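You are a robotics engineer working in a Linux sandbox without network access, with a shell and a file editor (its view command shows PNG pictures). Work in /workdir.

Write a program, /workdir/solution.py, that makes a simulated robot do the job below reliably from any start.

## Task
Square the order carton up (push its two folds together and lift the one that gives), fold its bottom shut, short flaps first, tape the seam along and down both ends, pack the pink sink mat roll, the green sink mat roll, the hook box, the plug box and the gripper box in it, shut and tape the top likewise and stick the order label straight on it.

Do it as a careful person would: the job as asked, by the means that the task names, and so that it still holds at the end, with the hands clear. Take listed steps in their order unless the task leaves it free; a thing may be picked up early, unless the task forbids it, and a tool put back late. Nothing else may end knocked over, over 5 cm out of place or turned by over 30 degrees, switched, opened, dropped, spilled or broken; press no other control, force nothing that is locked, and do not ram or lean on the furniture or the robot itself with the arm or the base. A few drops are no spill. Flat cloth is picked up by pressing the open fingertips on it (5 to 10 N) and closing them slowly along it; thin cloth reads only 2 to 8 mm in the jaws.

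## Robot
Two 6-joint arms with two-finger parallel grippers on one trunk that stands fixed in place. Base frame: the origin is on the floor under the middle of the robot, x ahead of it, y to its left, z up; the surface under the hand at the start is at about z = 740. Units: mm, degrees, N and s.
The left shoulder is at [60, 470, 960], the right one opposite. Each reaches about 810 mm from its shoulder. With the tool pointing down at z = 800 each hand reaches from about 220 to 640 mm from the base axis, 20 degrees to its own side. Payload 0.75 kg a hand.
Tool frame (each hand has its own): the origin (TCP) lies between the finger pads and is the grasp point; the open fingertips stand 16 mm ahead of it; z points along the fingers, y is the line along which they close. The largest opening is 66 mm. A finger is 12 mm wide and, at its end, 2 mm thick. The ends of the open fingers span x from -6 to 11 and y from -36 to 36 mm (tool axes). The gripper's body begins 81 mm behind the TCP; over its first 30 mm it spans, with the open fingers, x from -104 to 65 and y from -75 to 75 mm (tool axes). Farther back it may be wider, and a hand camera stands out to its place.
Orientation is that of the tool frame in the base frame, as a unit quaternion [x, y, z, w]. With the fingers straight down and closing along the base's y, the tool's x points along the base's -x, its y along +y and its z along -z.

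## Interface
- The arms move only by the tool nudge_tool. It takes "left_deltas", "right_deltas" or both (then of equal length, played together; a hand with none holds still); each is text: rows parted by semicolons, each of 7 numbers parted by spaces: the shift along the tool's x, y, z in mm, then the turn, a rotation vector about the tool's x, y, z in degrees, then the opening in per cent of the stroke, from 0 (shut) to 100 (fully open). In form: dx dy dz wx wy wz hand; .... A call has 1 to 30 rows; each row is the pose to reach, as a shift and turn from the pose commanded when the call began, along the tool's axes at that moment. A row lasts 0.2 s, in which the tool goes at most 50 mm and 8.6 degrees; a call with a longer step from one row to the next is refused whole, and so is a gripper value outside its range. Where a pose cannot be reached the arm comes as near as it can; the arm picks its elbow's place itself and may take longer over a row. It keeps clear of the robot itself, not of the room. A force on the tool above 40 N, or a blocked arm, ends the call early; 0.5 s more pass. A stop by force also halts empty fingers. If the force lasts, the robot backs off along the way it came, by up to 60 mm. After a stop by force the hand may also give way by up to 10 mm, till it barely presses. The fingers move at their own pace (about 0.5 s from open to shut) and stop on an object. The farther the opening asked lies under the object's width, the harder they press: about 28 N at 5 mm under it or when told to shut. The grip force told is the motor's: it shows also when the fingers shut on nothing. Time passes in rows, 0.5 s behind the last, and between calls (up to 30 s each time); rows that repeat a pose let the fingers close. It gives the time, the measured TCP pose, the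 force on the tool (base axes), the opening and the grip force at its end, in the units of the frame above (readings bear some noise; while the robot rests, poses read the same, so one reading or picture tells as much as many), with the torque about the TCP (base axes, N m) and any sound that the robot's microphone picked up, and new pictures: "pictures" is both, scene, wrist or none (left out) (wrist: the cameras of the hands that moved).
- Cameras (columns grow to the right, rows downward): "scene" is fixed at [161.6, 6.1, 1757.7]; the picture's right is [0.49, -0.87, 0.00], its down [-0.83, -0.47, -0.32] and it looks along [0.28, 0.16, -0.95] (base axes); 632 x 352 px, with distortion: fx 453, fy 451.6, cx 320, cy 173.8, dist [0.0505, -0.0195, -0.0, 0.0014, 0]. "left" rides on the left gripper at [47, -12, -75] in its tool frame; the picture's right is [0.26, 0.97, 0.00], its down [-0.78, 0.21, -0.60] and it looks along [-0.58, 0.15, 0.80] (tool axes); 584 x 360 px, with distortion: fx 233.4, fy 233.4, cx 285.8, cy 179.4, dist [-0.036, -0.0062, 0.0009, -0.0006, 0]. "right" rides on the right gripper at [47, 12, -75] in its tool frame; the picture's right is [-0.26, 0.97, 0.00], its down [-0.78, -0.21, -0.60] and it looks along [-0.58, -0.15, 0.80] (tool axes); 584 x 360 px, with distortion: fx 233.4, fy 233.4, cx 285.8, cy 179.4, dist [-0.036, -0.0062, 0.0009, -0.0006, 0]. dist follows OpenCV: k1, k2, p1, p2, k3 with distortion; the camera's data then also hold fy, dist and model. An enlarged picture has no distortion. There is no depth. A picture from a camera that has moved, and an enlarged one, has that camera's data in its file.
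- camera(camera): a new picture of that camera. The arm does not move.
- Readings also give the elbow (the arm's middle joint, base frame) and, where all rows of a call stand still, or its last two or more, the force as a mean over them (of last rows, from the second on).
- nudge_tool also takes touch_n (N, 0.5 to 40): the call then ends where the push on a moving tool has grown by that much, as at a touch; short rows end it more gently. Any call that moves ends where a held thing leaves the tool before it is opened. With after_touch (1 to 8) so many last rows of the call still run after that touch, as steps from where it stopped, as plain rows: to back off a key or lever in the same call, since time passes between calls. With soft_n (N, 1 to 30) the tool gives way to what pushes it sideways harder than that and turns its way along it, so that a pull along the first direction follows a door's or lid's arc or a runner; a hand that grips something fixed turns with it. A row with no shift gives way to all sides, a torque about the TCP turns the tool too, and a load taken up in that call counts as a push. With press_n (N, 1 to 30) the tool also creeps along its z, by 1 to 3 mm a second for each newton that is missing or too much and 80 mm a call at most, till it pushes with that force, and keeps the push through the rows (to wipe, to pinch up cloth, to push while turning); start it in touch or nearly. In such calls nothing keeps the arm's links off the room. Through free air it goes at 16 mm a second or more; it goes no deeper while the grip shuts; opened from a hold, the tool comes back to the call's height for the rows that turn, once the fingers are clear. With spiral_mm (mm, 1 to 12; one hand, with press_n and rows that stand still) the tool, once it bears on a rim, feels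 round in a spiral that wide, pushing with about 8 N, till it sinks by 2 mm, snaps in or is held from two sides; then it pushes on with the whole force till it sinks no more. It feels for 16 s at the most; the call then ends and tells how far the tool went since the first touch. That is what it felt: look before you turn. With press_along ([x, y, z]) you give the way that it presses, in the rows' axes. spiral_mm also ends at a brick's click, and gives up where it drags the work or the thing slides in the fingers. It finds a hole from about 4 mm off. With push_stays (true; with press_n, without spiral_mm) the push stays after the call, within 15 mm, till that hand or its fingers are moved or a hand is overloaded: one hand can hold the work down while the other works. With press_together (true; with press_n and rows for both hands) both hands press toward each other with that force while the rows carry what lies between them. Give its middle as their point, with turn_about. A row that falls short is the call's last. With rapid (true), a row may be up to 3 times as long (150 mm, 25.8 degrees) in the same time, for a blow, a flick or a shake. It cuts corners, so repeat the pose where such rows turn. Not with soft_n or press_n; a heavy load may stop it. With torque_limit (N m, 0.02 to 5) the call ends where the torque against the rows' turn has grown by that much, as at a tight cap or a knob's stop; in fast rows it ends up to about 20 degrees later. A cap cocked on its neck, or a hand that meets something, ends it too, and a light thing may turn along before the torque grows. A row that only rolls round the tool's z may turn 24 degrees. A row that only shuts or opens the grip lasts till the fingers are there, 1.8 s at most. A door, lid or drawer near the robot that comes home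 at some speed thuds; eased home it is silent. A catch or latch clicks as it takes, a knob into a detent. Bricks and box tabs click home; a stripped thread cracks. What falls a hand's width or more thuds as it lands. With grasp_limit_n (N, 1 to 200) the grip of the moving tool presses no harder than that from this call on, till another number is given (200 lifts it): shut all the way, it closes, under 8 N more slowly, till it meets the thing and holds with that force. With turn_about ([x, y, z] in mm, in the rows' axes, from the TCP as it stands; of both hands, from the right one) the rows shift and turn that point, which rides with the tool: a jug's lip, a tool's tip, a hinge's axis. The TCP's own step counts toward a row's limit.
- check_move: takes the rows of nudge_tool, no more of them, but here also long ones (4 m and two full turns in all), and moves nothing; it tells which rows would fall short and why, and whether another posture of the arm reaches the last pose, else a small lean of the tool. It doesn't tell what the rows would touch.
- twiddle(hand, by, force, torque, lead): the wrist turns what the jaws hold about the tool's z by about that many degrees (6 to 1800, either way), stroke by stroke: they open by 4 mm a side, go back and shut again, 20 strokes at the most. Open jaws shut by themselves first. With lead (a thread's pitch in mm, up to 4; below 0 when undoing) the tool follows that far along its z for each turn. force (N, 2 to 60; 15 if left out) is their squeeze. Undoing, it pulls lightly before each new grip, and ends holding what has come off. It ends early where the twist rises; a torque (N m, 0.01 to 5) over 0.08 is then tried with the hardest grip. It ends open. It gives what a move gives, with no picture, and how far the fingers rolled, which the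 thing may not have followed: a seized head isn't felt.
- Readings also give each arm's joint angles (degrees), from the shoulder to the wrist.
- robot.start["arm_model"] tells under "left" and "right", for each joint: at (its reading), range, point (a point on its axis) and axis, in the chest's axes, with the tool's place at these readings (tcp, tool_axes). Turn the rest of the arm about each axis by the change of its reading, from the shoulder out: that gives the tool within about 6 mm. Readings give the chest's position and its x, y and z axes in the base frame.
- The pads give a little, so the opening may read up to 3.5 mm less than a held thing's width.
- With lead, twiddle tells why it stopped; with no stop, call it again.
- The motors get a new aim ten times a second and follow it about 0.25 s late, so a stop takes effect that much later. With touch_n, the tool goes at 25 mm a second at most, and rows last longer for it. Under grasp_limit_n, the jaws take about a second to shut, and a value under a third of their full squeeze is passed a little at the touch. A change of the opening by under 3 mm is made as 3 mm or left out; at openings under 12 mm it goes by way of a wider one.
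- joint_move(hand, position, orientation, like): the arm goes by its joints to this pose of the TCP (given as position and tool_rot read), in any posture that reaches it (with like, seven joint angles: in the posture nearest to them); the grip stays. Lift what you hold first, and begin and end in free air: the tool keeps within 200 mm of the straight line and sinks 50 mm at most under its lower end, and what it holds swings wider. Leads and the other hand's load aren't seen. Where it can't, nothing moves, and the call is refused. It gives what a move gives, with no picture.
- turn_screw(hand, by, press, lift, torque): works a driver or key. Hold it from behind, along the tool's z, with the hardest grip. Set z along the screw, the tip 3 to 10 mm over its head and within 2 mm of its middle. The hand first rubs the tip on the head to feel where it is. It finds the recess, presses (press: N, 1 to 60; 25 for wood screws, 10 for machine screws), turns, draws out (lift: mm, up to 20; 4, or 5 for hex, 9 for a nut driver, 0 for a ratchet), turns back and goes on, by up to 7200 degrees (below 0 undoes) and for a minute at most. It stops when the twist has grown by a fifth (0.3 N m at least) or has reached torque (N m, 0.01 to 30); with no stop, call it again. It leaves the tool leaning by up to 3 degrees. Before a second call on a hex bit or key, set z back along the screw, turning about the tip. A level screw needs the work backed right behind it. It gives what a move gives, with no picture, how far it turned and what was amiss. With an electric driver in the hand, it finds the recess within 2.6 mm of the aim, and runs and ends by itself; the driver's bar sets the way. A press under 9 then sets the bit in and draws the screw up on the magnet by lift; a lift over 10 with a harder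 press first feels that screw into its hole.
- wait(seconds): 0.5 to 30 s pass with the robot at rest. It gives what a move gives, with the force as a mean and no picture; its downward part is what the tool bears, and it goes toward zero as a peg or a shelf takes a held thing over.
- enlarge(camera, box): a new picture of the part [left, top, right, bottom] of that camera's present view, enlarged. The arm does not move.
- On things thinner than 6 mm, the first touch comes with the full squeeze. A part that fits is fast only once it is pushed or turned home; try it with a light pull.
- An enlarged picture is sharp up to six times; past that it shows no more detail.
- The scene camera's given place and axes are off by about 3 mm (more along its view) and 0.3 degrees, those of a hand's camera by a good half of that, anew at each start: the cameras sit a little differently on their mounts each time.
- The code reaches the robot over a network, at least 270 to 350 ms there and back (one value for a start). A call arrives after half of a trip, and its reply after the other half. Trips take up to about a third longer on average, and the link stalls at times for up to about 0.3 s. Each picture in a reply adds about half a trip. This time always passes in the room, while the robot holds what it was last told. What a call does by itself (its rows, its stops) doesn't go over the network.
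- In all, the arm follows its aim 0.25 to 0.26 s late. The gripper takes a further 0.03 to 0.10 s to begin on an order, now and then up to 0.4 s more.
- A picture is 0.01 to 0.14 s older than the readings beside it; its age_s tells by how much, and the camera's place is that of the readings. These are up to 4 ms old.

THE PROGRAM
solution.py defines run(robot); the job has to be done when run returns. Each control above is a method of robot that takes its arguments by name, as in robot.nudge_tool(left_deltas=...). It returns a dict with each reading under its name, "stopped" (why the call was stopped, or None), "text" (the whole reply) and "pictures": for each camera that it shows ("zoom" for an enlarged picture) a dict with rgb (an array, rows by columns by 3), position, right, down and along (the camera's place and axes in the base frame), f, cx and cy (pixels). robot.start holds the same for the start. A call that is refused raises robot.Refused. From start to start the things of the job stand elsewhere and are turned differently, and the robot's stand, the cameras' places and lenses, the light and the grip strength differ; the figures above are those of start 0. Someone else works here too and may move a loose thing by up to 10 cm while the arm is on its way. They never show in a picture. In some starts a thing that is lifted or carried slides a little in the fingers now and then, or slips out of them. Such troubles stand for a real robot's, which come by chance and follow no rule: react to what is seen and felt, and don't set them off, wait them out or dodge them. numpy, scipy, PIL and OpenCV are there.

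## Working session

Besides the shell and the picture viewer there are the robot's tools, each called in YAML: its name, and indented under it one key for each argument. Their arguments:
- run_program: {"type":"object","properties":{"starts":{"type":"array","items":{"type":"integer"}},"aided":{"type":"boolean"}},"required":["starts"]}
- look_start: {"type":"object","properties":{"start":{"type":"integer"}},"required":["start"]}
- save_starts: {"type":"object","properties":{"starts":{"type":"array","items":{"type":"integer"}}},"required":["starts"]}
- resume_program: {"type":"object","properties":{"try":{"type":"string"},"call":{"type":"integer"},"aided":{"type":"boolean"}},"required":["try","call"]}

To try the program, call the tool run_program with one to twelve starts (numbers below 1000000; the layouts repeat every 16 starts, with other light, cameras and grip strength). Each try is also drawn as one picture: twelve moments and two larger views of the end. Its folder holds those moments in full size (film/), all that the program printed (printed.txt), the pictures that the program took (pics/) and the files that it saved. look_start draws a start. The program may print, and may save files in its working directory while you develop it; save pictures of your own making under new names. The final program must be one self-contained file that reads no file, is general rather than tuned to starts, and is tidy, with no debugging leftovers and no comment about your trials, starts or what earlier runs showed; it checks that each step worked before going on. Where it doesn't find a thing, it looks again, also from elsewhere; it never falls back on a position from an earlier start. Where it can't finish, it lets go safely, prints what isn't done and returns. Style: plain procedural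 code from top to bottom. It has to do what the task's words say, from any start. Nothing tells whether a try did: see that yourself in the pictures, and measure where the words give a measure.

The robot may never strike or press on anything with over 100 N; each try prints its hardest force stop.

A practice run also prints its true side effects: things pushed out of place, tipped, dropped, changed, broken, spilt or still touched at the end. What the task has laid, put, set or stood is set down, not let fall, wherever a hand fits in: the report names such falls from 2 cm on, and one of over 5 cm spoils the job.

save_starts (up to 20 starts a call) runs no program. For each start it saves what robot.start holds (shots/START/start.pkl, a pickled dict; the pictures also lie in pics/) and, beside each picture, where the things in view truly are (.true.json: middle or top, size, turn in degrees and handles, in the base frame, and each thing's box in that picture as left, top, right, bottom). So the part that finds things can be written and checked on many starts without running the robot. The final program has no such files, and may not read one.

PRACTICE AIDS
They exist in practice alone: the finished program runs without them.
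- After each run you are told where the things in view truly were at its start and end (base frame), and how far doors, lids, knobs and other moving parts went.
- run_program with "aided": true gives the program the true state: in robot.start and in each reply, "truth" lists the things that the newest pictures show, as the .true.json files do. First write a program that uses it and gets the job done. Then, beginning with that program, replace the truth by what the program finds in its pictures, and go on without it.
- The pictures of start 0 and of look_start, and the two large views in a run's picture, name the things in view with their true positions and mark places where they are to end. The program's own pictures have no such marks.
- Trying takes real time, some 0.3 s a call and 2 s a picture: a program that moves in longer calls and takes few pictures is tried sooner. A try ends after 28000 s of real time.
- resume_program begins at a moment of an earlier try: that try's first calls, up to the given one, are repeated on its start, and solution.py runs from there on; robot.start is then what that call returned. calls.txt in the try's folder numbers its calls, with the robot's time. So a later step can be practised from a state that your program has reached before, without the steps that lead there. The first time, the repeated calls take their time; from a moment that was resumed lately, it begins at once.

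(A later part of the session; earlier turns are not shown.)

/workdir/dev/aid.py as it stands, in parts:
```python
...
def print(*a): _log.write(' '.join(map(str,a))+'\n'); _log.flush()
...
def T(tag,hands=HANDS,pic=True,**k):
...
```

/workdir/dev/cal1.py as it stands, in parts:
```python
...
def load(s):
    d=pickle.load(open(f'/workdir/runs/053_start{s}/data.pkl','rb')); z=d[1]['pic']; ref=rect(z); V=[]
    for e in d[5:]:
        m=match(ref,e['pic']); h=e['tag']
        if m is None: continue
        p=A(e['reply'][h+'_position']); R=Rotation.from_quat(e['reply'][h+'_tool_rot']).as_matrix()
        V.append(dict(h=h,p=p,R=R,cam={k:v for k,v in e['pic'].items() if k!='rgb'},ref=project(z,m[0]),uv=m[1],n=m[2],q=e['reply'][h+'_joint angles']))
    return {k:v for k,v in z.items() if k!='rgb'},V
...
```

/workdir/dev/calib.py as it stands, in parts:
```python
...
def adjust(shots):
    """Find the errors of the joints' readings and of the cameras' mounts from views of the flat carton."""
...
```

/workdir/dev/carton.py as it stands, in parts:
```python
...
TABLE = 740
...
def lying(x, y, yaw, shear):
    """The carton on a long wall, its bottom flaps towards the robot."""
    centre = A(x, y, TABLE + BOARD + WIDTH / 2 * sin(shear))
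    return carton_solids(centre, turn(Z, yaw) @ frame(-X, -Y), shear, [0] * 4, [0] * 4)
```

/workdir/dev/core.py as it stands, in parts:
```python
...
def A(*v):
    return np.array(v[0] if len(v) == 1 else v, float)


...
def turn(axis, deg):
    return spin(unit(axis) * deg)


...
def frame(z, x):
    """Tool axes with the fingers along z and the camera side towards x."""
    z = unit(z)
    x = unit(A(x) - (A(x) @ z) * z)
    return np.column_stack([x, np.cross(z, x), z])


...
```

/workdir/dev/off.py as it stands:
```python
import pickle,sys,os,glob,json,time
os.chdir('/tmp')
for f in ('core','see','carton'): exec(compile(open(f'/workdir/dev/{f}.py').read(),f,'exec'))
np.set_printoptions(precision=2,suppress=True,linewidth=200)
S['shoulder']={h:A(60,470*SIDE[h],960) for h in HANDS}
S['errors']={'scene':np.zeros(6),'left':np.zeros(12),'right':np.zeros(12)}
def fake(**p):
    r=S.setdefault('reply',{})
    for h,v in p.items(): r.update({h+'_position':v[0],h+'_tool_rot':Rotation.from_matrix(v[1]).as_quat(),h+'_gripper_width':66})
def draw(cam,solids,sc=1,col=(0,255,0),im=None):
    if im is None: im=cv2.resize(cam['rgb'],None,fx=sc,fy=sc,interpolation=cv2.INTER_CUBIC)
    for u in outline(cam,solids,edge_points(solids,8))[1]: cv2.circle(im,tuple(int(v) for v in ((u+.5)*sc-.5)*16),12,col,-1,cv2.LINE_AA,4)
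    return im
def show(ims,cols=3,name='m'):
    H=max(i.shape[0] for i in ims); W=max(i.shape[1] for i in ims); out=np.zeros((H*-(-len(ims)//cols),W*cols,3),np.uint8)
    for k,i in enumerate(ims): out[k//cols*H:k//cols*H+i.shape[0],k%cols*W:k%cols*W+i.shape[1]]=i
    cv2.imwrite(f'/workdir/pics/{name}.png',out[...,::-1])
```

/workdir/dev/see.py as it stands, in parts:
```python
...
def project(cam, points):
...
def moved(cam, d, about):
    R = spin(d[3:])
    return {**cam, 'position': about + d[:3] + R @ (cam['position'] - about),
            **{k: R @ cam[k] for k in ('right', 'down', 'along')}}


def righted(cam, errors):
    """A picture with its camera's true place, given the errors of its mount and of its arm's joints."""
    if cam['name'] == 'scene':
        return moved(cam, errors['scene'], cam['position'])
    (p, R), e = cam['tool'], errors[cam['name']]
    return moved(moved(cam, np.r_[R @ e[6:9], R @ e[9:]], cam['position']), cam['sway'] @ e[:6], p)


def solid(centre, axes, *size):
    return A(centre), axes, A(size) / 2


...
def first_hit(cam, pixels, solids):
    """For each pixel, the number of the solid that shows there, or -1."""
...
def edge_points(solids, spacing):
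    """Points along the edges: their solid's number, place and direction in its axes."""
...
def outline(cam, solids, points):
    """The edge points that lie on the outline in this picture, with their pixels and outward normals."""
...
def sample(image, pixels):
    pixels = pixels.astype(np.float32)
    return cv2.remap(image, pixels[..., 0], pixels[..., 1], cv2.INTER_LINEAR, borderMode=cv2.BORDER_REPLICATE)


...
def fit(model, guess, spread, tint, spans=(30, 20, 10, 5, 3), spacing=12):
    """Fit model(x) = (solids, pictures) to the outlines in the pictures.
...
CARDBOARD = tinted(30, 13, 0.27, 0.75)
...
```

View /workdir/pics/m.png

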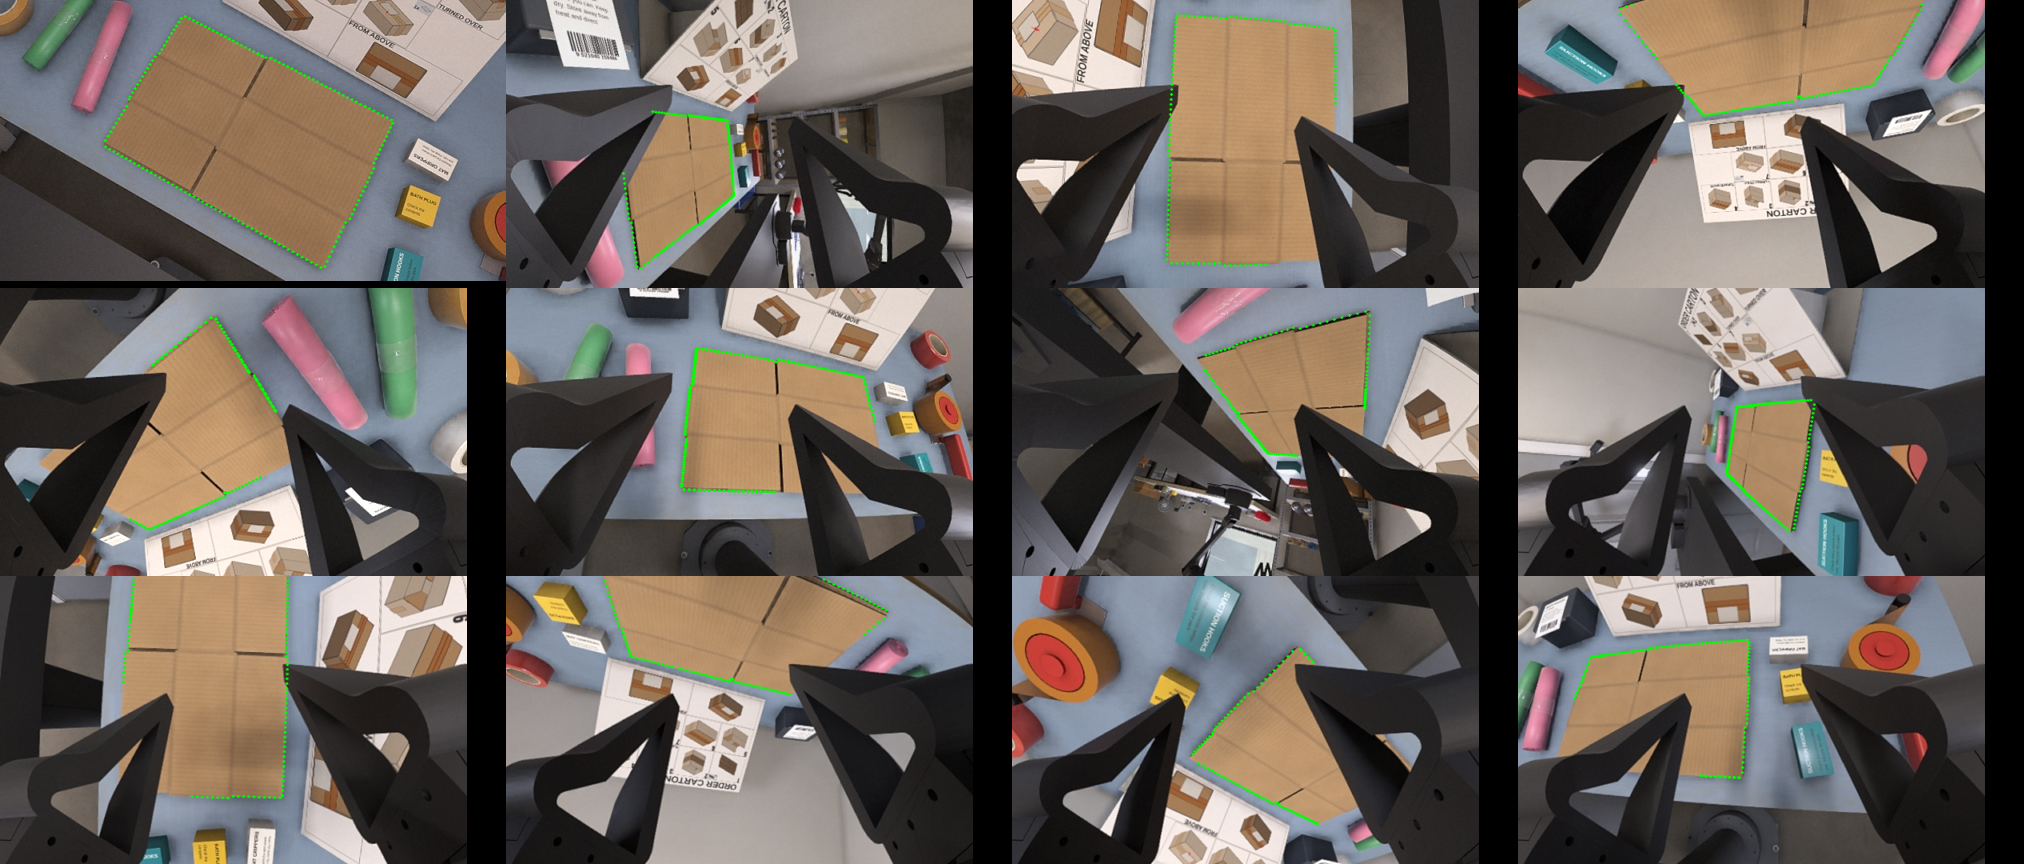

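```bash
cd /workdir && cat > dev/v2.py <<'E'
exec(open('/workdir/dev/off.py').read()); exec(open('/workdir/dev/calib.py').read())
for s in (0,1,4,5,7,9,13,15):
    shots,more,tr=pickle.load(open(f'/workdir/runs/054_start{s}/data.pkl','rb')); Tt={t['name']:t for t in tr}
    x,e,found=adjust(shots); c=Tt['order carton']; yaw=c['yaw']+90; C=A(c['centre'])+turn(Z,yaw)@A(0,-85,0)
    def model(y):
        e={'scene':y[3:9],'left':y[9:21],'right':y[21:33]}; b={'scene':np.zeros(6),'left':np.r_[y[33:36],0,0,0],'right':np.r_[y[36:39],0,0,0]}
        return lying(*y[:3],2),[moved(righted(c,e),b[c['name']],0) for c in shots]
    d=np.r_[C[:2]-x[:2],0]; g=np.r_[C[:2],yaw,x[3:],d,d]; g[3:6]+=d
    sp=np.r_[.3,.3,.3,4,4,6,[.3]*3,2*([1]*3+[2.5]*3+[2]*3+[.17]*3),[8]*6]
    y,f2=fit(model,g,sp,CARDBOARD,spans=(8,4,3,2,2))
    print(s,'d',d[:2],'Lbase',y[33:36],'Rbase',y[36:],'L',y[9:15].round(1),'R',y[21:27].round(1),'mounts',y[15:18].round(1),y[27:30].round(1))
E
python3 dev/v2.py 0; grep -o '"chest position[^]]*]' -r shots/0/pics/*.json | head -2; python3 - <<'E'
import pickle
for s in (0,5,7,11):
    st=pickle.load(open(f'/workdir/shots/{s}/start.pkl','rb')); print(st['chest position'],st['arm_model']['left']['point'][:2])
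E
```

```text
0 d [ 6.78 -1.64] Lbase [ 7.94 -1.04 -3.15] Rbase [ 7.32 -1.16 -1.7 ] L [-0.7 -0.3 -0.1  2.   2.6 -2.7] R [ 1.1 -0.3  0.1 -2.9  2.  -2.1] mounts [0.5 1.5 0.3] [ 2.1  2.8 -2.6]
1 d [-1.62  0.15] Lbase [0.58 3.3  1.66] Rbase [-2.57 -2.85  1.77] L [ 0.6 -0.1  0.  -2.7 -0.6  0.4] R [-0.5 -0.4  0.7  1.8 -1.4  1.9] mounts [-0.4 -0.3 -2.1] [ 1.3  1.2 -0.1]
4 d [ 3.21 -3.13] Lbase [ 5.22 -1.87  3.07] Rbase [ 2.22 -2.77 -3.16] L [ 0.2  0.6 -0.2  0.2  2.2  2.5] R [ 0.8 -0.1 -0.7 -1.6  1.4  3. ] mounts [-1.2 -0.7 -1.1] [-1.6  1.5  5.6]
5 d [-1.26 -7.13] Lbase [ 2.01 -6.   -2.52] Rbase [-3.31 -5.73  0.88] L [-0.7 -0.   0.   3.9  1.7  0.6] R [-0.1 -0.3  0.3  2.2 -3.   3.8] mounts [ 2.4  0.1 -1.4] [-0.1 -0.6 -0. ]
7 d [-1.21 -4.7 ] Lbase [ 1.41 -2.75  1.67] Rbase [-1.9  -4.35 -1.44] L [ 0.6  0.2  0.2 -0.7  0.4 -1.2] R [-0.3 -0.9  0.9  2.1 -2.  -3. ] mounts [0.1 0.7 0.3] [-0.6 -0.3  0.7]
9 d [ 6.02 -3.02] Lbase [ 5.92 -4.2  -2.75] Rbase [ 6.95 -3.77 -0.75] L [-1.2  0.1 -0.2  4.5  2.3 -2.3] R [-0.3 -0.5  0.1  1.9  1.8  2.1] mounts [ 1.9  1.9 -1.3] [-1.3  1.2  1.6]
13 d [-2.79  1.32] Lbase [-2.18  1.98 -0.76] Rbase [-0.42  0.1  -3.08] L [ 0.6  0.  -0.4 -1.9  0.3  1.9] R [ 1.1 -0.8  0.4 -2.6 -0.6 -1.4] mounts [ 2.8 -0.7 -1.5] [ 3.5  1.9 -2.5]
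15 d [1.66 1.5 ] Lbase [-0.31 -0.51 -2.  ] Rbase [3.62 0.44 1.02] L [-1.3  0.  -0.   3.1 -0.7 -1. ] R [ 0.2 -0.7  1.  -0.4  0.2  0.2] mounts [-0.9  0.5  1.6] [-0.8  1.   1.4]
[0.0, -0.0, 960.0] [[60.0, 470.0, -48.0], [60.0, 470.0, 0.0]]
[-0.0, -0.1, 960.0] [[60.0, 470.0, -48.0], [60.0, 470.0, 0.0]]
[-0.1, -0.0, 960.1] [[60.0, 470.0, -48.1], [60.0, 470.0, 0.0]]
[-0.0, -0.1, 959.9] [[60.0, 470.0, -48.0], [60.0, 470.0, 0.0]]
```

```bash
cd /workdir
cat > /tmp/t5.py <<'E'
import json,glob,pickle
import numpy as np
for s in range(16):
    L=[]
    for f in glob.glob(f'/workdir/shots/{s}/pics/*.true.json'):
        j=json.load(open(f)); L+=j if isinstance(j,list) else j['things']
    try: L+=pickle.load(open(f'/workdir/runs/054_start{s}/data.pkl','rb'))[2]
    except: pass
    d={}
    for t in L:
        k=t['name']; c=t.get('centre',t.get('top'))
        if k=='sink mat roll': k='g' if c[1]>350 else 'p'
        if k=='stock tape roll': k='st%d'%(c[1]>0 and c[0]<600)
        d[k]=(int(c[0]),int(c[1]),int(t.get('yaw',0)))
    print(s,*[str(d.get(k,'-')).replace(' ','') for k in ('order carton inside','p','g','hook box','plug box','gripper box','order label','red tape gun','st1')])
E
python3 /tmp/t5.py; ls runs/009*; sed -n 1,60p runs/009*/calls.txt | cut -c1-150 | head -50
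```

```text
0 (395,120,-90) (434,317,-169) (459,410,176) (349,-274,10) (463,-256,-83) (543,-245,88) (657,324,-77) (468,-403,3) (430,530,-90)
1 (351,92,-93) (464,300,-169) (426,419,2) (350,-241,-23) (447,-239,-1) (533,-231,5) (645,316,-77) (454,-369,-5) (430,530,-90)
2 (395,120,-90) (400,328,179) (410,385,0) (345,-230,0) (440,-230,0) (518,-221,173) (620,330,-90) (458,-358,5) (430,530,-90)
3 (395,120,-90) (410,310,0) (410,385,0) (295,-224,79) (440,-230,0) (561,-235,-12) (620,330,-90) (458,-358,5) (430,530,-90)
4 (395,120,-90) (410,310,0) (446,405,162) (345,-230,0) (460,-238,88) (547,-227,-174) (620,330,-90) (459,-358,5) (430,530,-90)
5 (356,105,-85) (510,293,-5) (503,373,5) (347,-226,8) (450,-229,22) (541,-266,25) (687,328,-90) (485,-397,4) (430,530,-90)
6 (395,120,-90) (372,313,-173) (410,385,0) (345,-230,0) (440,-230,0) (530,-230,0) (620,330,-90) (458,-358,5) (430,530,-90)
7 (395,120,-90) (410,310,0) (363,403,-174) (345,-230,0) (440,-230,0) (530,-230,0) (620,330,-90) (458,-358,5) (430,530,-90)
8 (395,120,-90) (447,309,1) (457,407,16) (345,-230,0) (440,-230,0) (530,-230,0) (620,330,-90) - -
9 (395,120,-90) (410,310,0) (410,385,0) (323,-220,-175) (440,-230,0) (530,-230,0) (620,330,-90) (458,-358,5) (430,530,-90)
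10 (393,97,-95) (448,290,-10) (461,385,14) (349,-243,-4) (450,-241,-7) (528,-228,0) (642,360,-96) - (430,530,-90)
11 (412,128,-99) (519,307,-176) (452,393,-2) (375,-235,-18) (500,-243,11) (581,-220,-1) (717,344,-72) (536,-372,5) (480,530,-90)
12 (395,120,-90) (410,310,0) (410,385,0) (345,-230,0) (440,-230,0) (530,-230,0) (620,330,-90) - (430,530,-90)
13 (395,120,-90) (410,310,0) (410,385,0) (345,-230,0) (440,-230,0) (530,-230,0) (620,330,-90) (459,-358,5) (430,530,-90)
14 (395,120,-90) (410,310,0) (410,385,0) (345,-230,0) (440,-230,0) (530,-230,0) (620,330,-90) - -
15 (395,120,-90) (410,310,0) (410,385,0) (345,-230,0) (440,-230,0) (530,-230,0) (620,330,-90) (458,-358,5) (430,530,-90)
calls.txt
ck_b.pkl
film
film.png
log.txt
pics
printed.txt
solution.py
1 1.8 s joint_move
2 3.7 s joint_move
3 5.5 s nudge_tool
4 8.2 s nudge_tool
5 9.8 s nudge_tool
6 11.5 s nudge_tool
7 13.1 s nudge_tool
8 14.8 s nudge_tool
9 15.1 s camera
10 15.6 s enlarge
11 17.2 s nudge_tool
12 18.6 s nudge_tool
13 20.0 s nudge_tool
14 21.5 s nudge_tool
15 21.9 s enlarge
16 23.4 s wait
17 24.9 s nudge_tool
18 26.8 s nudge_tool
19 28.4 s nudge_tool
20 28.7 s enlarge
21 30.5 s nudge_tool
22 32.4 s nudge_tool
23 34.2 s nudge_tool
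24 34.5 s enlarge
25 36.5 s nudge_tool
26 38.3 s nudge_tool
27 40.1 s nudge_tool
28 40.7 s enlarge
29 42.1 s wait
30 44.9 s nudge_tool
31 47.2 s nudge_tool
32 49.4 s nudge_tool
33 51.4 s nudge_tool
34 53.4 s nudge_tool
35 53.7 s enlarge
36 55.0 s nudge_tool
37 57.8 s wait
38 68.7 s wait
```

```bash
cd /workdir && sed -n '/^RL=/,$p' runs/009*/solution.py | cut -c1-220; cut -c1-170 runs/009*/log.txt | head -40; cut -c1-170 runs/010*/log.txt | head -30
```

```text
RL=lambda a: turn(X,-a)@frame(-Z,-Y)
RR=lambda a: turn(X,a)@frame(-Z,Y)
def run(robot):
    resume(robot)
    def at(th,push):
        s=np.clip((th-20)/30,0,1)*60
        P1=A(440,240-s,745); P3=P1+A(0,-240-174*np.cos(rad(th)),174*np.sin(rad(th)))
        d=unit(P1-P3)
        move(step=8,hold=1,right=[tip(P3+A(0,-6,-5)+d*push,RR(20))],left=[tip(P1+A(0,-5,3+np.clip(th-50,0,40)*.5),RL(10+np.clip(th-40,0,50)*.7))]); log(f'th{th}')
    for th in (20,30,40,50,60,70,80,90,100):
        at(th,20)
        if th in (40,70,100): snap()
    ck('b')
    for th in (85,70,55,40,25): at(th,-5)
    snap()
    move(right=[(S['cmd']['right'][0]+A(0,-30,30),RR(20))]); wait(2);log('free'); wait(10); log('free')
CK='eJzt001oXFUUAOBMZia1RqQi1KJVQQQD2hR1oUhhhmSR4tCgUQuukklmkhlIMmEygwkaSZEkjj5XuV0ool10od2JP6RuRhR0YVuzsIsquhFBUdqCVt2Izk8abQ3RtXzf4r17ePe+c8597y4mjp6Kd7QshJ4oPjaVC81BYjI/XgnR7unq1Mx87/BYqZzvnapOVorZcjk7H6Lrhsv5sdL0bKVc
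th20 t=24.9 | l p=[440, 256, 758] e=[0, 18, -6] F=[-5, 10, 8] w=65.9 | r p=[446, -176, 792] e=[6, -21, -20] F=[7, -4, -3] w=65.9 || babo=-0 bato=-0 bawa=169 frbo=0 frto=0
th30 t=26.8 | l p=[443, 253, 758] e=[3, 35, -6] F=[-13, 19, 13] w=65.1 | r p=[445, -179, 820] e=[5, -16, -18] F=[7, -2, -2] w=65.9 || babo=-0 bato=-0 bawa=169 frbo=0 frto
th40 t=28.4 | l p=[451, 241, 758] e=[11, 44, -6] F=[-5, 18, 8] w=65.9 | r p=[444, -187, 841] e=[4, -22, -20] F=[3, -7, -1] w=65.9 || babo=-0 bato=-0 bawa=169 frbo=0 frto=
th50 t=30.5 | l p=[455, 229, 758] e=[15, 49, -5] F=[-5, 26, 24] w=65.9 | r p=[447, -189, 861] e=[7, -25, -20] F=[0, -7, -2] w=65.9 || bato=-0 bawa=157 frbo=0 lebo=-0 leto
th60 t=32.4 | l p=[456, 217, 760] e=[16, 36, -8] F=[3, 17, 9] w=65.9 | r p=[449, -162, 887] e=[9, -21, -10] F=[-3, -10, 6] w=65.9 || bato=0 bawa=128 frbo=0 lebo=0 leto=0 
th70 t=34.2 | l p=[449, 210, 761] e=[9, 27, -11] F=[3, 11, 1] w=65.9 | r p=[454, -132, 911] e=[14, -19, 2] F=[-2, -10, 10] w=65.9 || bato=0 bawa=112 frbo=0 lebo=0 leto=0 
th80 t=36.5 | l p=[448, 204, 768] e=[8, 19, -8] F=[1, 9, 1] w=65.9 | r p=[453, -97, 924] e=[13, -12, 9] F=[-1, -7, 14] w=65.5 || bato=0 bawa=96 lebo=0 leto=0 lewa=84 ribo
th90 t=38.3 | l p=[446, 201, 772] e=[6, 15, -7] F=[0, 7, 0] w=65.9 | r p=[452, -62, 927] e=[12, -7, 10] F=[0, -3, 10] w=65.5 || bato=0 bawa=81 lebo=0 leto=0 lewa=99 ribo=
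th100 t=40.1 | l p=[447, 201, 773] e=[7, 15, -6] F=[2, 6, 0] w=65.9 | r p=[450, -33, 922] e=[10, -7, 8] F=[-3, -7, 11] w=65.9 || bato=0 bawa=69 lebo=0 leto=0 lewa=111 rib
th85 t=44.9 | l p=[436, 194, 766] e=[-4, 9, -12] F=[-2, 4, -1] w=65.9 | r p=[443, -92, 926] e=[3, -1, -5] F=[6, 2, 7] w=65.9 || bato=0 bawa=91 lebo=0 leto=0 lewa=89 ribo=
th70 t=47.2 | l p=[435, 193, 760] e=[-5, 10, -12] F=[-3, 5, 4] w=65.5 | r p=[444, -140, 914] e=[4, -5, -7] F=[5, 0, 6] w=65.9 || bato=0 bawa=109 lebo=0 leto=0 lewa=71 rib
th55 t=49.4 | l p=[435, 191, 759] e=[-5, 10, -7] F=[-8, 8, 8] w=65.9 | r p=[443, -182, 890] e=[3, -7, -10] F=[5, 0, 4] w=65.9 || bato=0 bawa=126 lebo=0 leto=0 lewa=54 rib
th40 t=51.4 | l p=[435, 201, 759] e=[-5, 3, -5] F=[-4, 2, 3] w=65.9 | r p=[443, -197, 866] e=[3, -7, -3] F=[1, -2, 4] w=65.9 || bato=0 bawa=138 lebo=0 leto=0 lewa=42 ribo
th25 t=53.4 | l p=[436, 223, 758] e=[-4, -5, -5] F=[4, -4, 4] w=65.9 | r p=[445, -195, 826] e=[5, -11, -3] F=[1, -4, 4] w=65.9 || bato=0 bawa=152 lebo=0 leto=0 lewa=28 ri
free t=57.8 | l p=[436, 223, 758] e=[-4, -5, -5] F=[3, -5, 3] w=65.9 | r p=[436, -214, 845] e=[-4, 0, -14] F=[4, 2, -2] w=65.9 || bawa=152 frbo=1 lebo=0 leto=0 lewa=28 ri
free t=68.7 | l p=[436, 223, 759] e=[-4, -4, -5] F=[3, -4, 2] w=65.9 | r p=[435, -214, 846] e=[-5, 0, -13] F=[3, 2, -2] w=65.9 || bawa=152 frbo=1 lebo=0 leto=0 lewa=28 ri
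shift t=45.3 | l p=[440, 102, 778] e=[0, 6, -1] F=[-5, 4, 12] w=65.9 | r p=[440, -118, 900] e=[0, -2, -14] F=[5, 3, 1] w=65.9 || bato=0 bawa=48 frto=0 lebo=-0 leto=0 lewa
th115 t=47.2 | l p=[444, 92, 793] e=[4, -10, 18] F=[-3, -2, 30] w=65.9 | r p=[446, -112, 901] e=[11, -20, 5] F=[-6, -14, 16] w=65.9 || bato=0 bawa=45 frto=0 lebo=-0 leto=
th125 t=49.8 | l p=[443, 126, 798] e=[3, -17, 23] F=[-4, -4, 36] w=65.9 | r p=[450, -85, 901] e=[15, -13, 22] F=[-5, -11, 23] w=65.9 || bato=0 bawa=45 lebo=-0 leto=0 lewa
th135 t=53.2 | l p=[434, 230, 799] e=[-6, 0, -13] F=[5, -2, -3] w=65.9 | r p=[446, -62, 879] e=[11, -9, 17] F=[-6, -10, 19] w=65.9 || bato=0 bawa=45 lebo=-0 leto=-0 lewa=
STOP stopped in row 14 (right hand): the force on the tool passed its limit at 40 N (the readings are from after the stop); the commanded pose is now the measured one
th150 t=57.5 | l p=[432, 306, 860] e=[0, 0, 0] F=[-2, 1, 0] w=65.9 | r p=[455, -35, 880] e=[0, 0, 0] F=[-1, -1, 2] w=65.9 || bato=0 bawa=45 frto=0 lebo=-0 lewa=135 ribo=-
STOP stopped in row 11 (right hand): the force on the tool passed its limit at 40 N (the readings are from after the stop); the commanded pose is now the measured one
th170 t=60.5 | l p=[432, 306, 860] e=[0, 0, 0] F=[-2, 0, 0] w=65.9 | r p=[466, -13, 880] e=[0, 0, 0] F=[3, 4, 1] w=65.9 || bato=0 bawa=45 frto=0 lebo=-0 lewa=135 ribo=-0 
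STOP stopped in row 12 (right hand): the force on the tool passed its limit at 42 N (the readings are from after the stop); the commanded pose is now the measured one
th185 t=64.2 | l p=[432, 306, 860] e=[0, 0, 0] F=[-1, 2, 1] w=65.9 | r p=[472, -5, 881] e=[0, 0, 0] F=[0, -1, 2] w=65.9 || bato=0 bawa=45 frto=0 lebo=-0 lewa=135 ribo=-0 
w t=67.0 | l p=[432, 306, 860] e=[0, 0, 0] F=[-1, 0, 0] w=65.9 | r p=[472, -5, 881] e=[0, 0, 0] F=[-1, -1, 1] w=65.9 || bato=0 bawa=45 frto=0 lebo=-0 lewa=135 ribo=-0 rit
th165 t=70.9 | l p=[432, 306, 860] e=[0, 0, 0] F=[0, 0, 0] w=65.9 | r p=[471, -4, 879] e=[36, 6, 81] F=[-7, -13, 36] w=65.1 || bato=0 bawa=45 frto=0 lebo=-0 lewa=135 ribo
th150 t=72.9 | l p=[432, 306, 860] e=[0, 0, 0] F=[-1, -1, 1] w=65.9 | r p=[452, -30, 852] e=[17, -4, 17] F=[5, 0, 8] w=65.5 || bawa=45 frbo=1 frto=0 lebo=-0 lewa=135 ribo
th135 t=75.0 | l p=[432, 306, 860] e=[0, 0, 0] F=[-1, 0, 0] w=65.9 | r p=[434, -48, 858] e=[-1, 2, -8] F=[6, 6, -2] w=65.9 || bawa=54 frbo=1 frto=0 lebo=-0 lewa=126 ribo=
th120 t=77.0 | l p=[432, 306, 860] e=[0, 0, 0] F=[-1, 0, 0] w=65.9 | r p=[434, -78, 882] e=[-1, 2, -7] F=[6, 5, -2] w=65.9 || babo=0 bawa=72 frbo=1 lebo=-0 lewa=108 ribo=
th105 t=79.1 | l p=[432, 306, 860] e=[0, 0, 0] F=[0, 0, 0] w=65.9 | r p=[433, -114, 899] e=[-2, 3, -6] F=[5, 5, -1] w=65.9 || babo=0 bato=0 bawa=86 lebo=-0 lewa=94 ribo=-
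th90 t=81.2 | l p=[432, 306, 860] e=[0, 0, 0] F=[0, 0, 0] w=65.9 | r p=[433, -152, 905] e=[-2, 3, -5] F=[4, 4, 0] w=65.9 || babo=0 bawa=86 lebo=-0 leto=-0 lewa=94 ribo=-0
th75 t=83.3 | l p=[432, 306, 860] e=[0, 0, 0] F=[0, -1, 0] w=65.9 | r p=[433, -191, 900] e=[-2, 3, -5] F=[5, 2, 0] w=65.9 || bawa=86 lebo=-0 leto=-0 lewa=94 ribo=-0 rito=
th60 t=85.3 | l p=[432, 306, 860] e=[0, 0, 0] F=[0, 0, 0] w=65.9 | r p=[433, -227, 887] e=[-2, 4, -3] F=[5, 3, -2] w=65.9 || lebo=-0 leto=-0 lewa=94 ribo=-0 rito=1 riwa=9
free t=91.1 | l p=[432, 306, 860] e=[0, 0, 0] F=[0, 0, 0] w=65.9 | r p=[432, -227, 887] e=[-2, 3, -3] F=[4, 2, -1] w=65.9 || lebo=-0 leto=-0 lewa=94 ribo=-0 rito=1 riwa=9
```

```bash
cd /workdir && cat > dev/v3.py <<'E'
exec(open('/workdir/dev/off.py').read())
ims=[]
for s in (0,1,2,3,4,5,6,7,9,11,13,15):
    shots,more,tr=pickle.load(open(f'/workdir/runs/054_start{s}/data.pkl','rb'))
    ims.append(cv2.resize(more[int(sys.argv[1])]['rgb'],None,fx=.7,fy=.7,interpolation=cv2.INTER_AREA))
show(ims,4)
E
python3 dev/v3.py 4
```

```text
(no output)
```

View /workdir/pics/m.png

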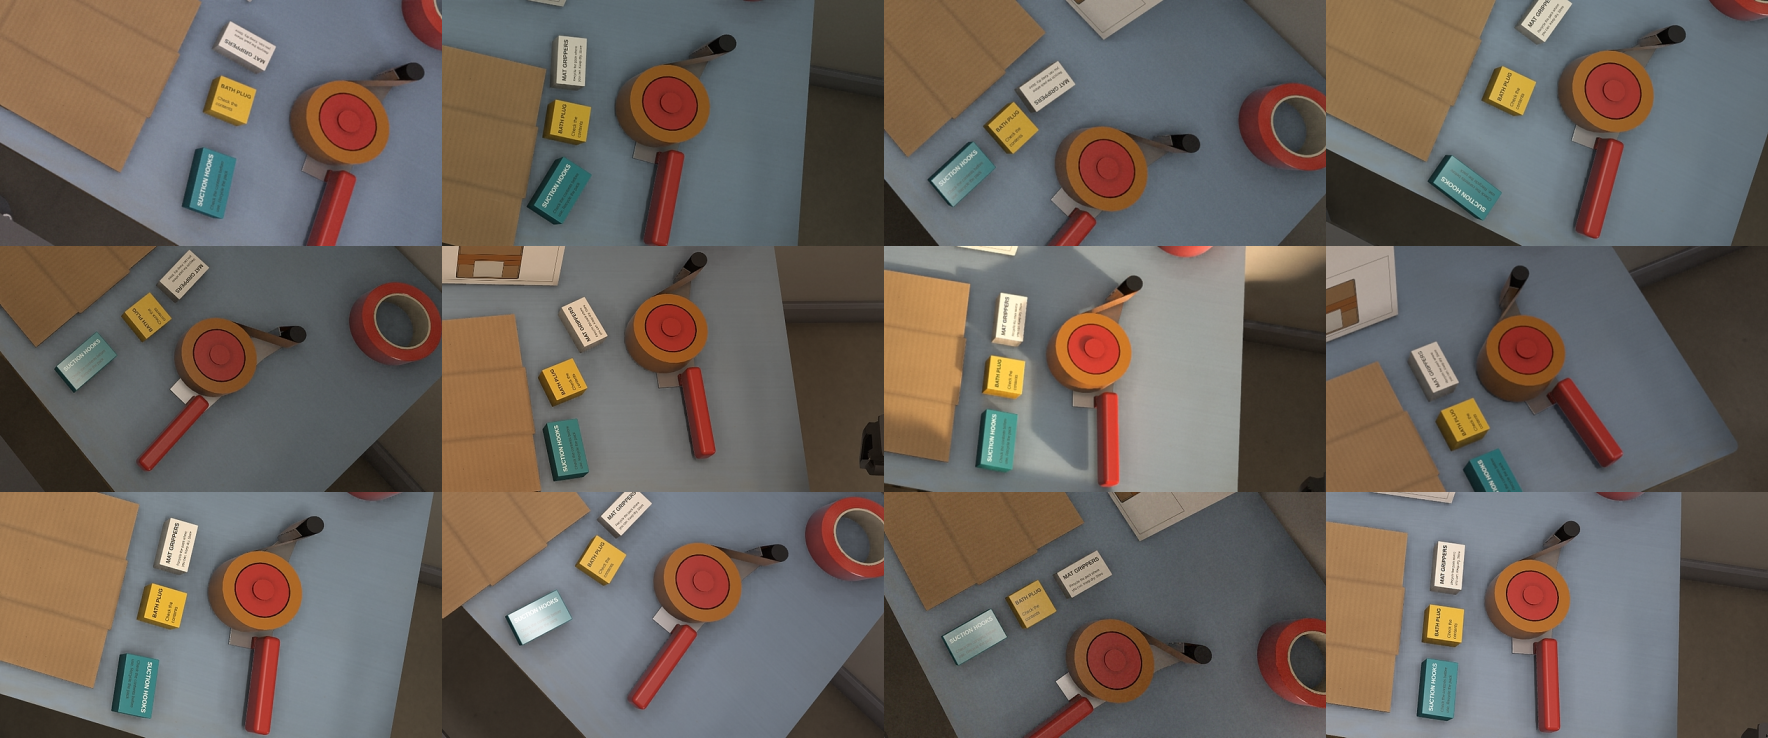

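```bash
cd /workdir && cat > dev/v4.py <<'E'
exec(open('/workdir/dev/off.py').read()); exec(open('/workdir/dev/calib.py').read())
def hsv(c): return cv2.cvtColor((A(c).reshape(-1,1,3)/255).astype(np.float32),cv2.COLOR_RGB2HSV)[:,0]
DATA={}
for s in (0,1,2,3,4,5,6,7,9,11,13,15):
    shots,more,tr=pickle.load(open(f'/workdir/runs/054_start{s}/data.pkl','rb')); Tt={t['name']:t for t in tr}
    x,e,found=adjust(shots); c=Tt['order carton']; yaw=c['yaw']+90; C=A(c['centre'])+turn(Z,yaw)@A(0,-85,0); d=np.r_[x[:2]-C[:2],0]
    so=lying(*x[:3],2); cols={}
    for cam in shots:
        cam=righted(cam,e); k,pix,n=outline(cam,so,edge_points(so,12)); cols.setdefault(cam['name'],[]).append([sample(cam['rgb'],(pix+q*n)[None])[0] for q in (9,-9)])
    tab={k:np.median(np.vstack([a[0] for a in v]),0) for k,v in cols.items()}; card={k:np.median(np.vstack([a[1] for a in v]),0) for k,v in cols.items()}
    DATA[s]=dict(shots=shots,more=more,tr=tr,e=e,d=d,x=x,tab=tab,card=card)
    print(s,*[f"{k[0]} t{(tab[k]/tab[k][1]).round(2)[::2]} c{(card[k]/card[k][1]).round(2)[::2]} {card[k][1]:.0f}/{tab[k][1]:.0f}" for k in tab])
pickle.dump(DATA,open('/tmp/data054.pkl','wb'))
E
python3 dev/v4.py
```

```text
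0 s t[0.94 1.12] c[1.32 0.72] 116/128 l t[0.93 1.11] c[1.27 0.71] 141/151 r t[0.92 1.11] c[1.26 0.73] 141/144
1 s t[1.22 0.71] c[1.26 0.67] 96/43 l t[0.92 1.03] c[1.31 0.66] 119/130 r t[0.94 1.01] c[1.33 0.64] 122/127
2 s t[0.92 1.08] c[1.29 0.68] 100/110 l t[0.92 1.03] c[1.28 0.65] 129/141 r t[0.91 1.05] c[1.26 0.68] 133/136
3 s t[0.9  1.06] c[1.26 0.68] 115/132 l t[0.91 1.08] c[1.26 0.69] 140/148 r t[0.92 1.02] c[1.26 0.65] 141/143
4 s t[0.95 1.02] c[1.36 0.64] 85/93 l t[0.91 1.05] c[1.29 0.66] 118/128 r t[0.97 1.03] c[1.36 0.65] 109/111
5 s t[0.98 0.98] c[1.39 0.63] 112/126 l t[0.98 0.99] c[1.36 0.62] 121/127 r t[0.97 0.94] c[1.34 0.62] 117/113
6 s t[0.95 1.04] c[1.33 0.66] 102/113 l t[1. 1.] c[1.41 0.65] 116/130 r t[0.93 1.03] c[1.3  0.66] 131/132
7 s t[0.93 1.08] c[1.33 0.7 ] 102/118 l t[0.93 1.07] c[1.29 0.68] 114/123 r t[0.95 1.06] c[1.34 0.68] 124/127
9 s t[0.94 1.03] c[1.32 0.67] 123/139 l t[0.93 1.06] c[1.31 0.66] 108/115 r t[0.95 1.03] c[1.33 0.65] 115/118
11 s t[0.96 1.05] c[1.34 0.69] 116/126 l t[0.93 1.05] c[1.27 0.68] 140/150 r t[0.95 1.05] c[1.3  0.66] 125/128
13 s t[0.93 1.03] c[1.33 0.66] 90/98 l t[0.91 1.05] c[1.29 0.67] 136/149 r t[0.94 1.04] c[1.29 0.67] 138/141
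15 s t[0.94 1.07] c[1.31 0.69] 127/140 l t[0.92 1.09] c[1.27 0.7 ] 152/160 r t[0.97 1.03] c[1.33 0.68] 161/162
```

```bash
cd /workdir && cat > dev/things.py <<'E'


# ---------------------------------------------------------------- the goods, the tape gun and the label

def block(length, wide, high):
    return lambda x, y, yaw: [solid((x, y, TABLE + high / 2), turn(Z, yaw), length, wide, high)]


def drum(centre, axes, diameter, length):
    """A cylinder along the third axis, as a prism of eight blocks."""
    return [solid(centre, axes @ turn(Z, a), diameter, diameter * 0.2, length) for a in np.arange(0, 180, 22.5)]


def roll(x, y, yaw):
    return drum(A(x, y, TABLE + 20), turn(Z, yaw) @ frame(X, Z), 40, 200)
E
cat > dev/v5.py <<'E'
exec(open('/workdir/dev/off.py').read()); exec(open('/workdir/dev/things.py').read())
def hsv(c): return cv2.cvtColor((A(c).reshape(-1,1,3)/255).astype(np.float32),cv2.COLOR_RGB2HSV)[:,0]
DATA=pickle.load(open('/tmp/data054.pkl','rb')); res={}
for s,D in DATA.items():
    for cam in D['more'][1:]+D['shots'][1:-1]:
        cam=righted(cam,D['e']); c=D['card'][cam['name']]; rgb=cam['rgb']*(A(1.31,1,.67)*120/c)
        g=np.stack(np.meshgrid(np.arange(0,rgb.shape[1],3),np.arange(0,rgb.shape[0],3)),-1).reshape(-1,2)
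        names=[];so=[]
        for t in D['tr']:
            n=t['name']; c=A(t.get('centre',[0,0,0]))+D['d']
            if n=='sink mat roll': o=drum(c,turn(Z,t['yaw'])@frame(X,Z),36,194); n='green' if c[1]>350 else 'pink'
            elif 'box' in n or n=='order label': o=[solid(c,turn(Z,t['yaw']),*np.maximum(A(t['size'])-4,.5))]
            elif n=='red tape gun': o=[solid(A(t['handles'][0])+D['d'],turn(Z,t['yaw']),100,16,36)]
            else: continue
            so+=o; names+=[n]*len(o)
        so+=[solid((575,-230,738),np.eye(3),10,10,1),solid((570,-480,738),np.eye(3),200,60,1),solid((300,330,738),np.eye(3),10,10,1)]; names+=['table']*3
        w=first_hit(cam,g,so+cam['robot']); nm=np.array(names+['']*30)[w]
        for n in set(names):
            k=g[nm==n]
            if len(k)>25: h=hsv(rgb[k[:,1],k[:,0]]); h[:,0]=(h[:,0]+60)%360-60; res.setdefault((n,cam['name']=='scene'),[]).append(np.percentile(h,[20,50,80],axis=0))
for k in sorted(res):
    r=A(res[k])*[1,100,100]; f=lambda j:'%4.0f %4.0f %4.0f %4.0f %4.0f'%(np.percentile(r[:,0,j],5),r[:,1,j].min(),np.median(r[:,1,j]),r[:,1,j].max(),np.percentile(r[:,2,j],95))
    print('%-14s %d %3d'%(*k,len(r)),'H',f(0),' S',f(1),' V',f(2))
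E
python3 dev/v5.py
```

```text
green          0  51 H   39   95  121  137  155  S   23   27   34   39   40  V   21   28   48   58   60
green          1  18 H  116  122  124  128  130  S   30   37   39   42   43  V   36   43   50   54   60
gripper box    0  89 H   28   23   34   83   62  S    4    3   16   26   25  V   19    8   51   93   94
gripper box    1  24 H   32   35   36   50   55  S   11   12   16   17   20  V   38   85   91  115  113
hook box       0  87 H   89  152  179  189  193  S    4    7   50   58   61  V   15   16   41   71   83
hook box       1  24 H  152  158  178  180  181  S    6    8   42   57   59  V   23   48   54   91   95
order label    0  47 H   23   25   32   83   42  S    5    3   11   23   15  V   53   18   83   97   97
order label    1  21 H   29   33   35   41   43  S    6    9   11   13   14  V   44   86   92   98  100
pink           0  75 H  -15  -22   -9   -0   -4  S   30   25   41   44   45  V   29   23   68   86   85
pink           1  14 H  -11  -10   -9   -8   -6  S   37   41   42   44   45  V   62   69   74   79   84
plug box       0  79 H   38   39   42   52   53  S   52   52   73   78   80  V   26   31   69   93   93
plug box       1  24 H   39   40   42   45   45  S   50   55   70   76   77  V   36   85   90  116  113
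red tape gun   0  28 H    1    2    4    6    6  S   29   49   67   74   78  V   27   30   47   67   72
red tape gun   1  22 H    1    4    4    5    6  S   48   59   70   74   76  V   30   53   64   96   97
table          0  44 H    5    5   29  219  221  S    6    2   22   78   78  V   35   31   54   90   75
table          1  24 H   88  134  206  212  217  S    2    2   13   17   17  V   44   46   53   74   72
```

```bash
cd /workdir && cat > /tmp/t6.py <<'E'
exec(open('/workdir/dev/off.py').read()); exec(open('/workdir/dev/things.py').read())
DATA=pickle.load(open('/tmp/data054.pkl','rb')); ims=[]
for s,z in ((15,789),(9,797)):
    D=DATA[s]; cam=righted(D['more'][4],D['e']); t=[t for t in D['tr'] if t['name']=='red tape gun'][0]; G=turn(Z,t['yaw'])
    O=A(t['handles'][0])+D['d']-G@A(-230,33,0); O[2]=z
    g=np.stack(np.meshgrid(np.arange(-320,30,.25),np.arange(125,-25,-.25)),-1); P=O+g[...,:1]*G[:,0]+g[...,1:]*G[:,1]
    im=sample(cam['rgb'],project(cam,P)).copy()
    for u in range(-300,21,20): cv2.putText(im,str(u),((u+320)*4-12,595),0,.4,(255,255,0)); im[::8,(u+320)*4]=255
    for v in range(-20,121,20): cv2.putText(im,str(v),(0,(125-v)*4),0,.4,(255,255,0)); im[(125-v)*4,::8]=255
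    ims.append(im); print(G.T@(cam['position']-O))
show(ims,1)
E
python3 /tmp/t6.py
```

```text
[-467.93  512.97 1296.68]
[-317.76  496.4   969.89]
```

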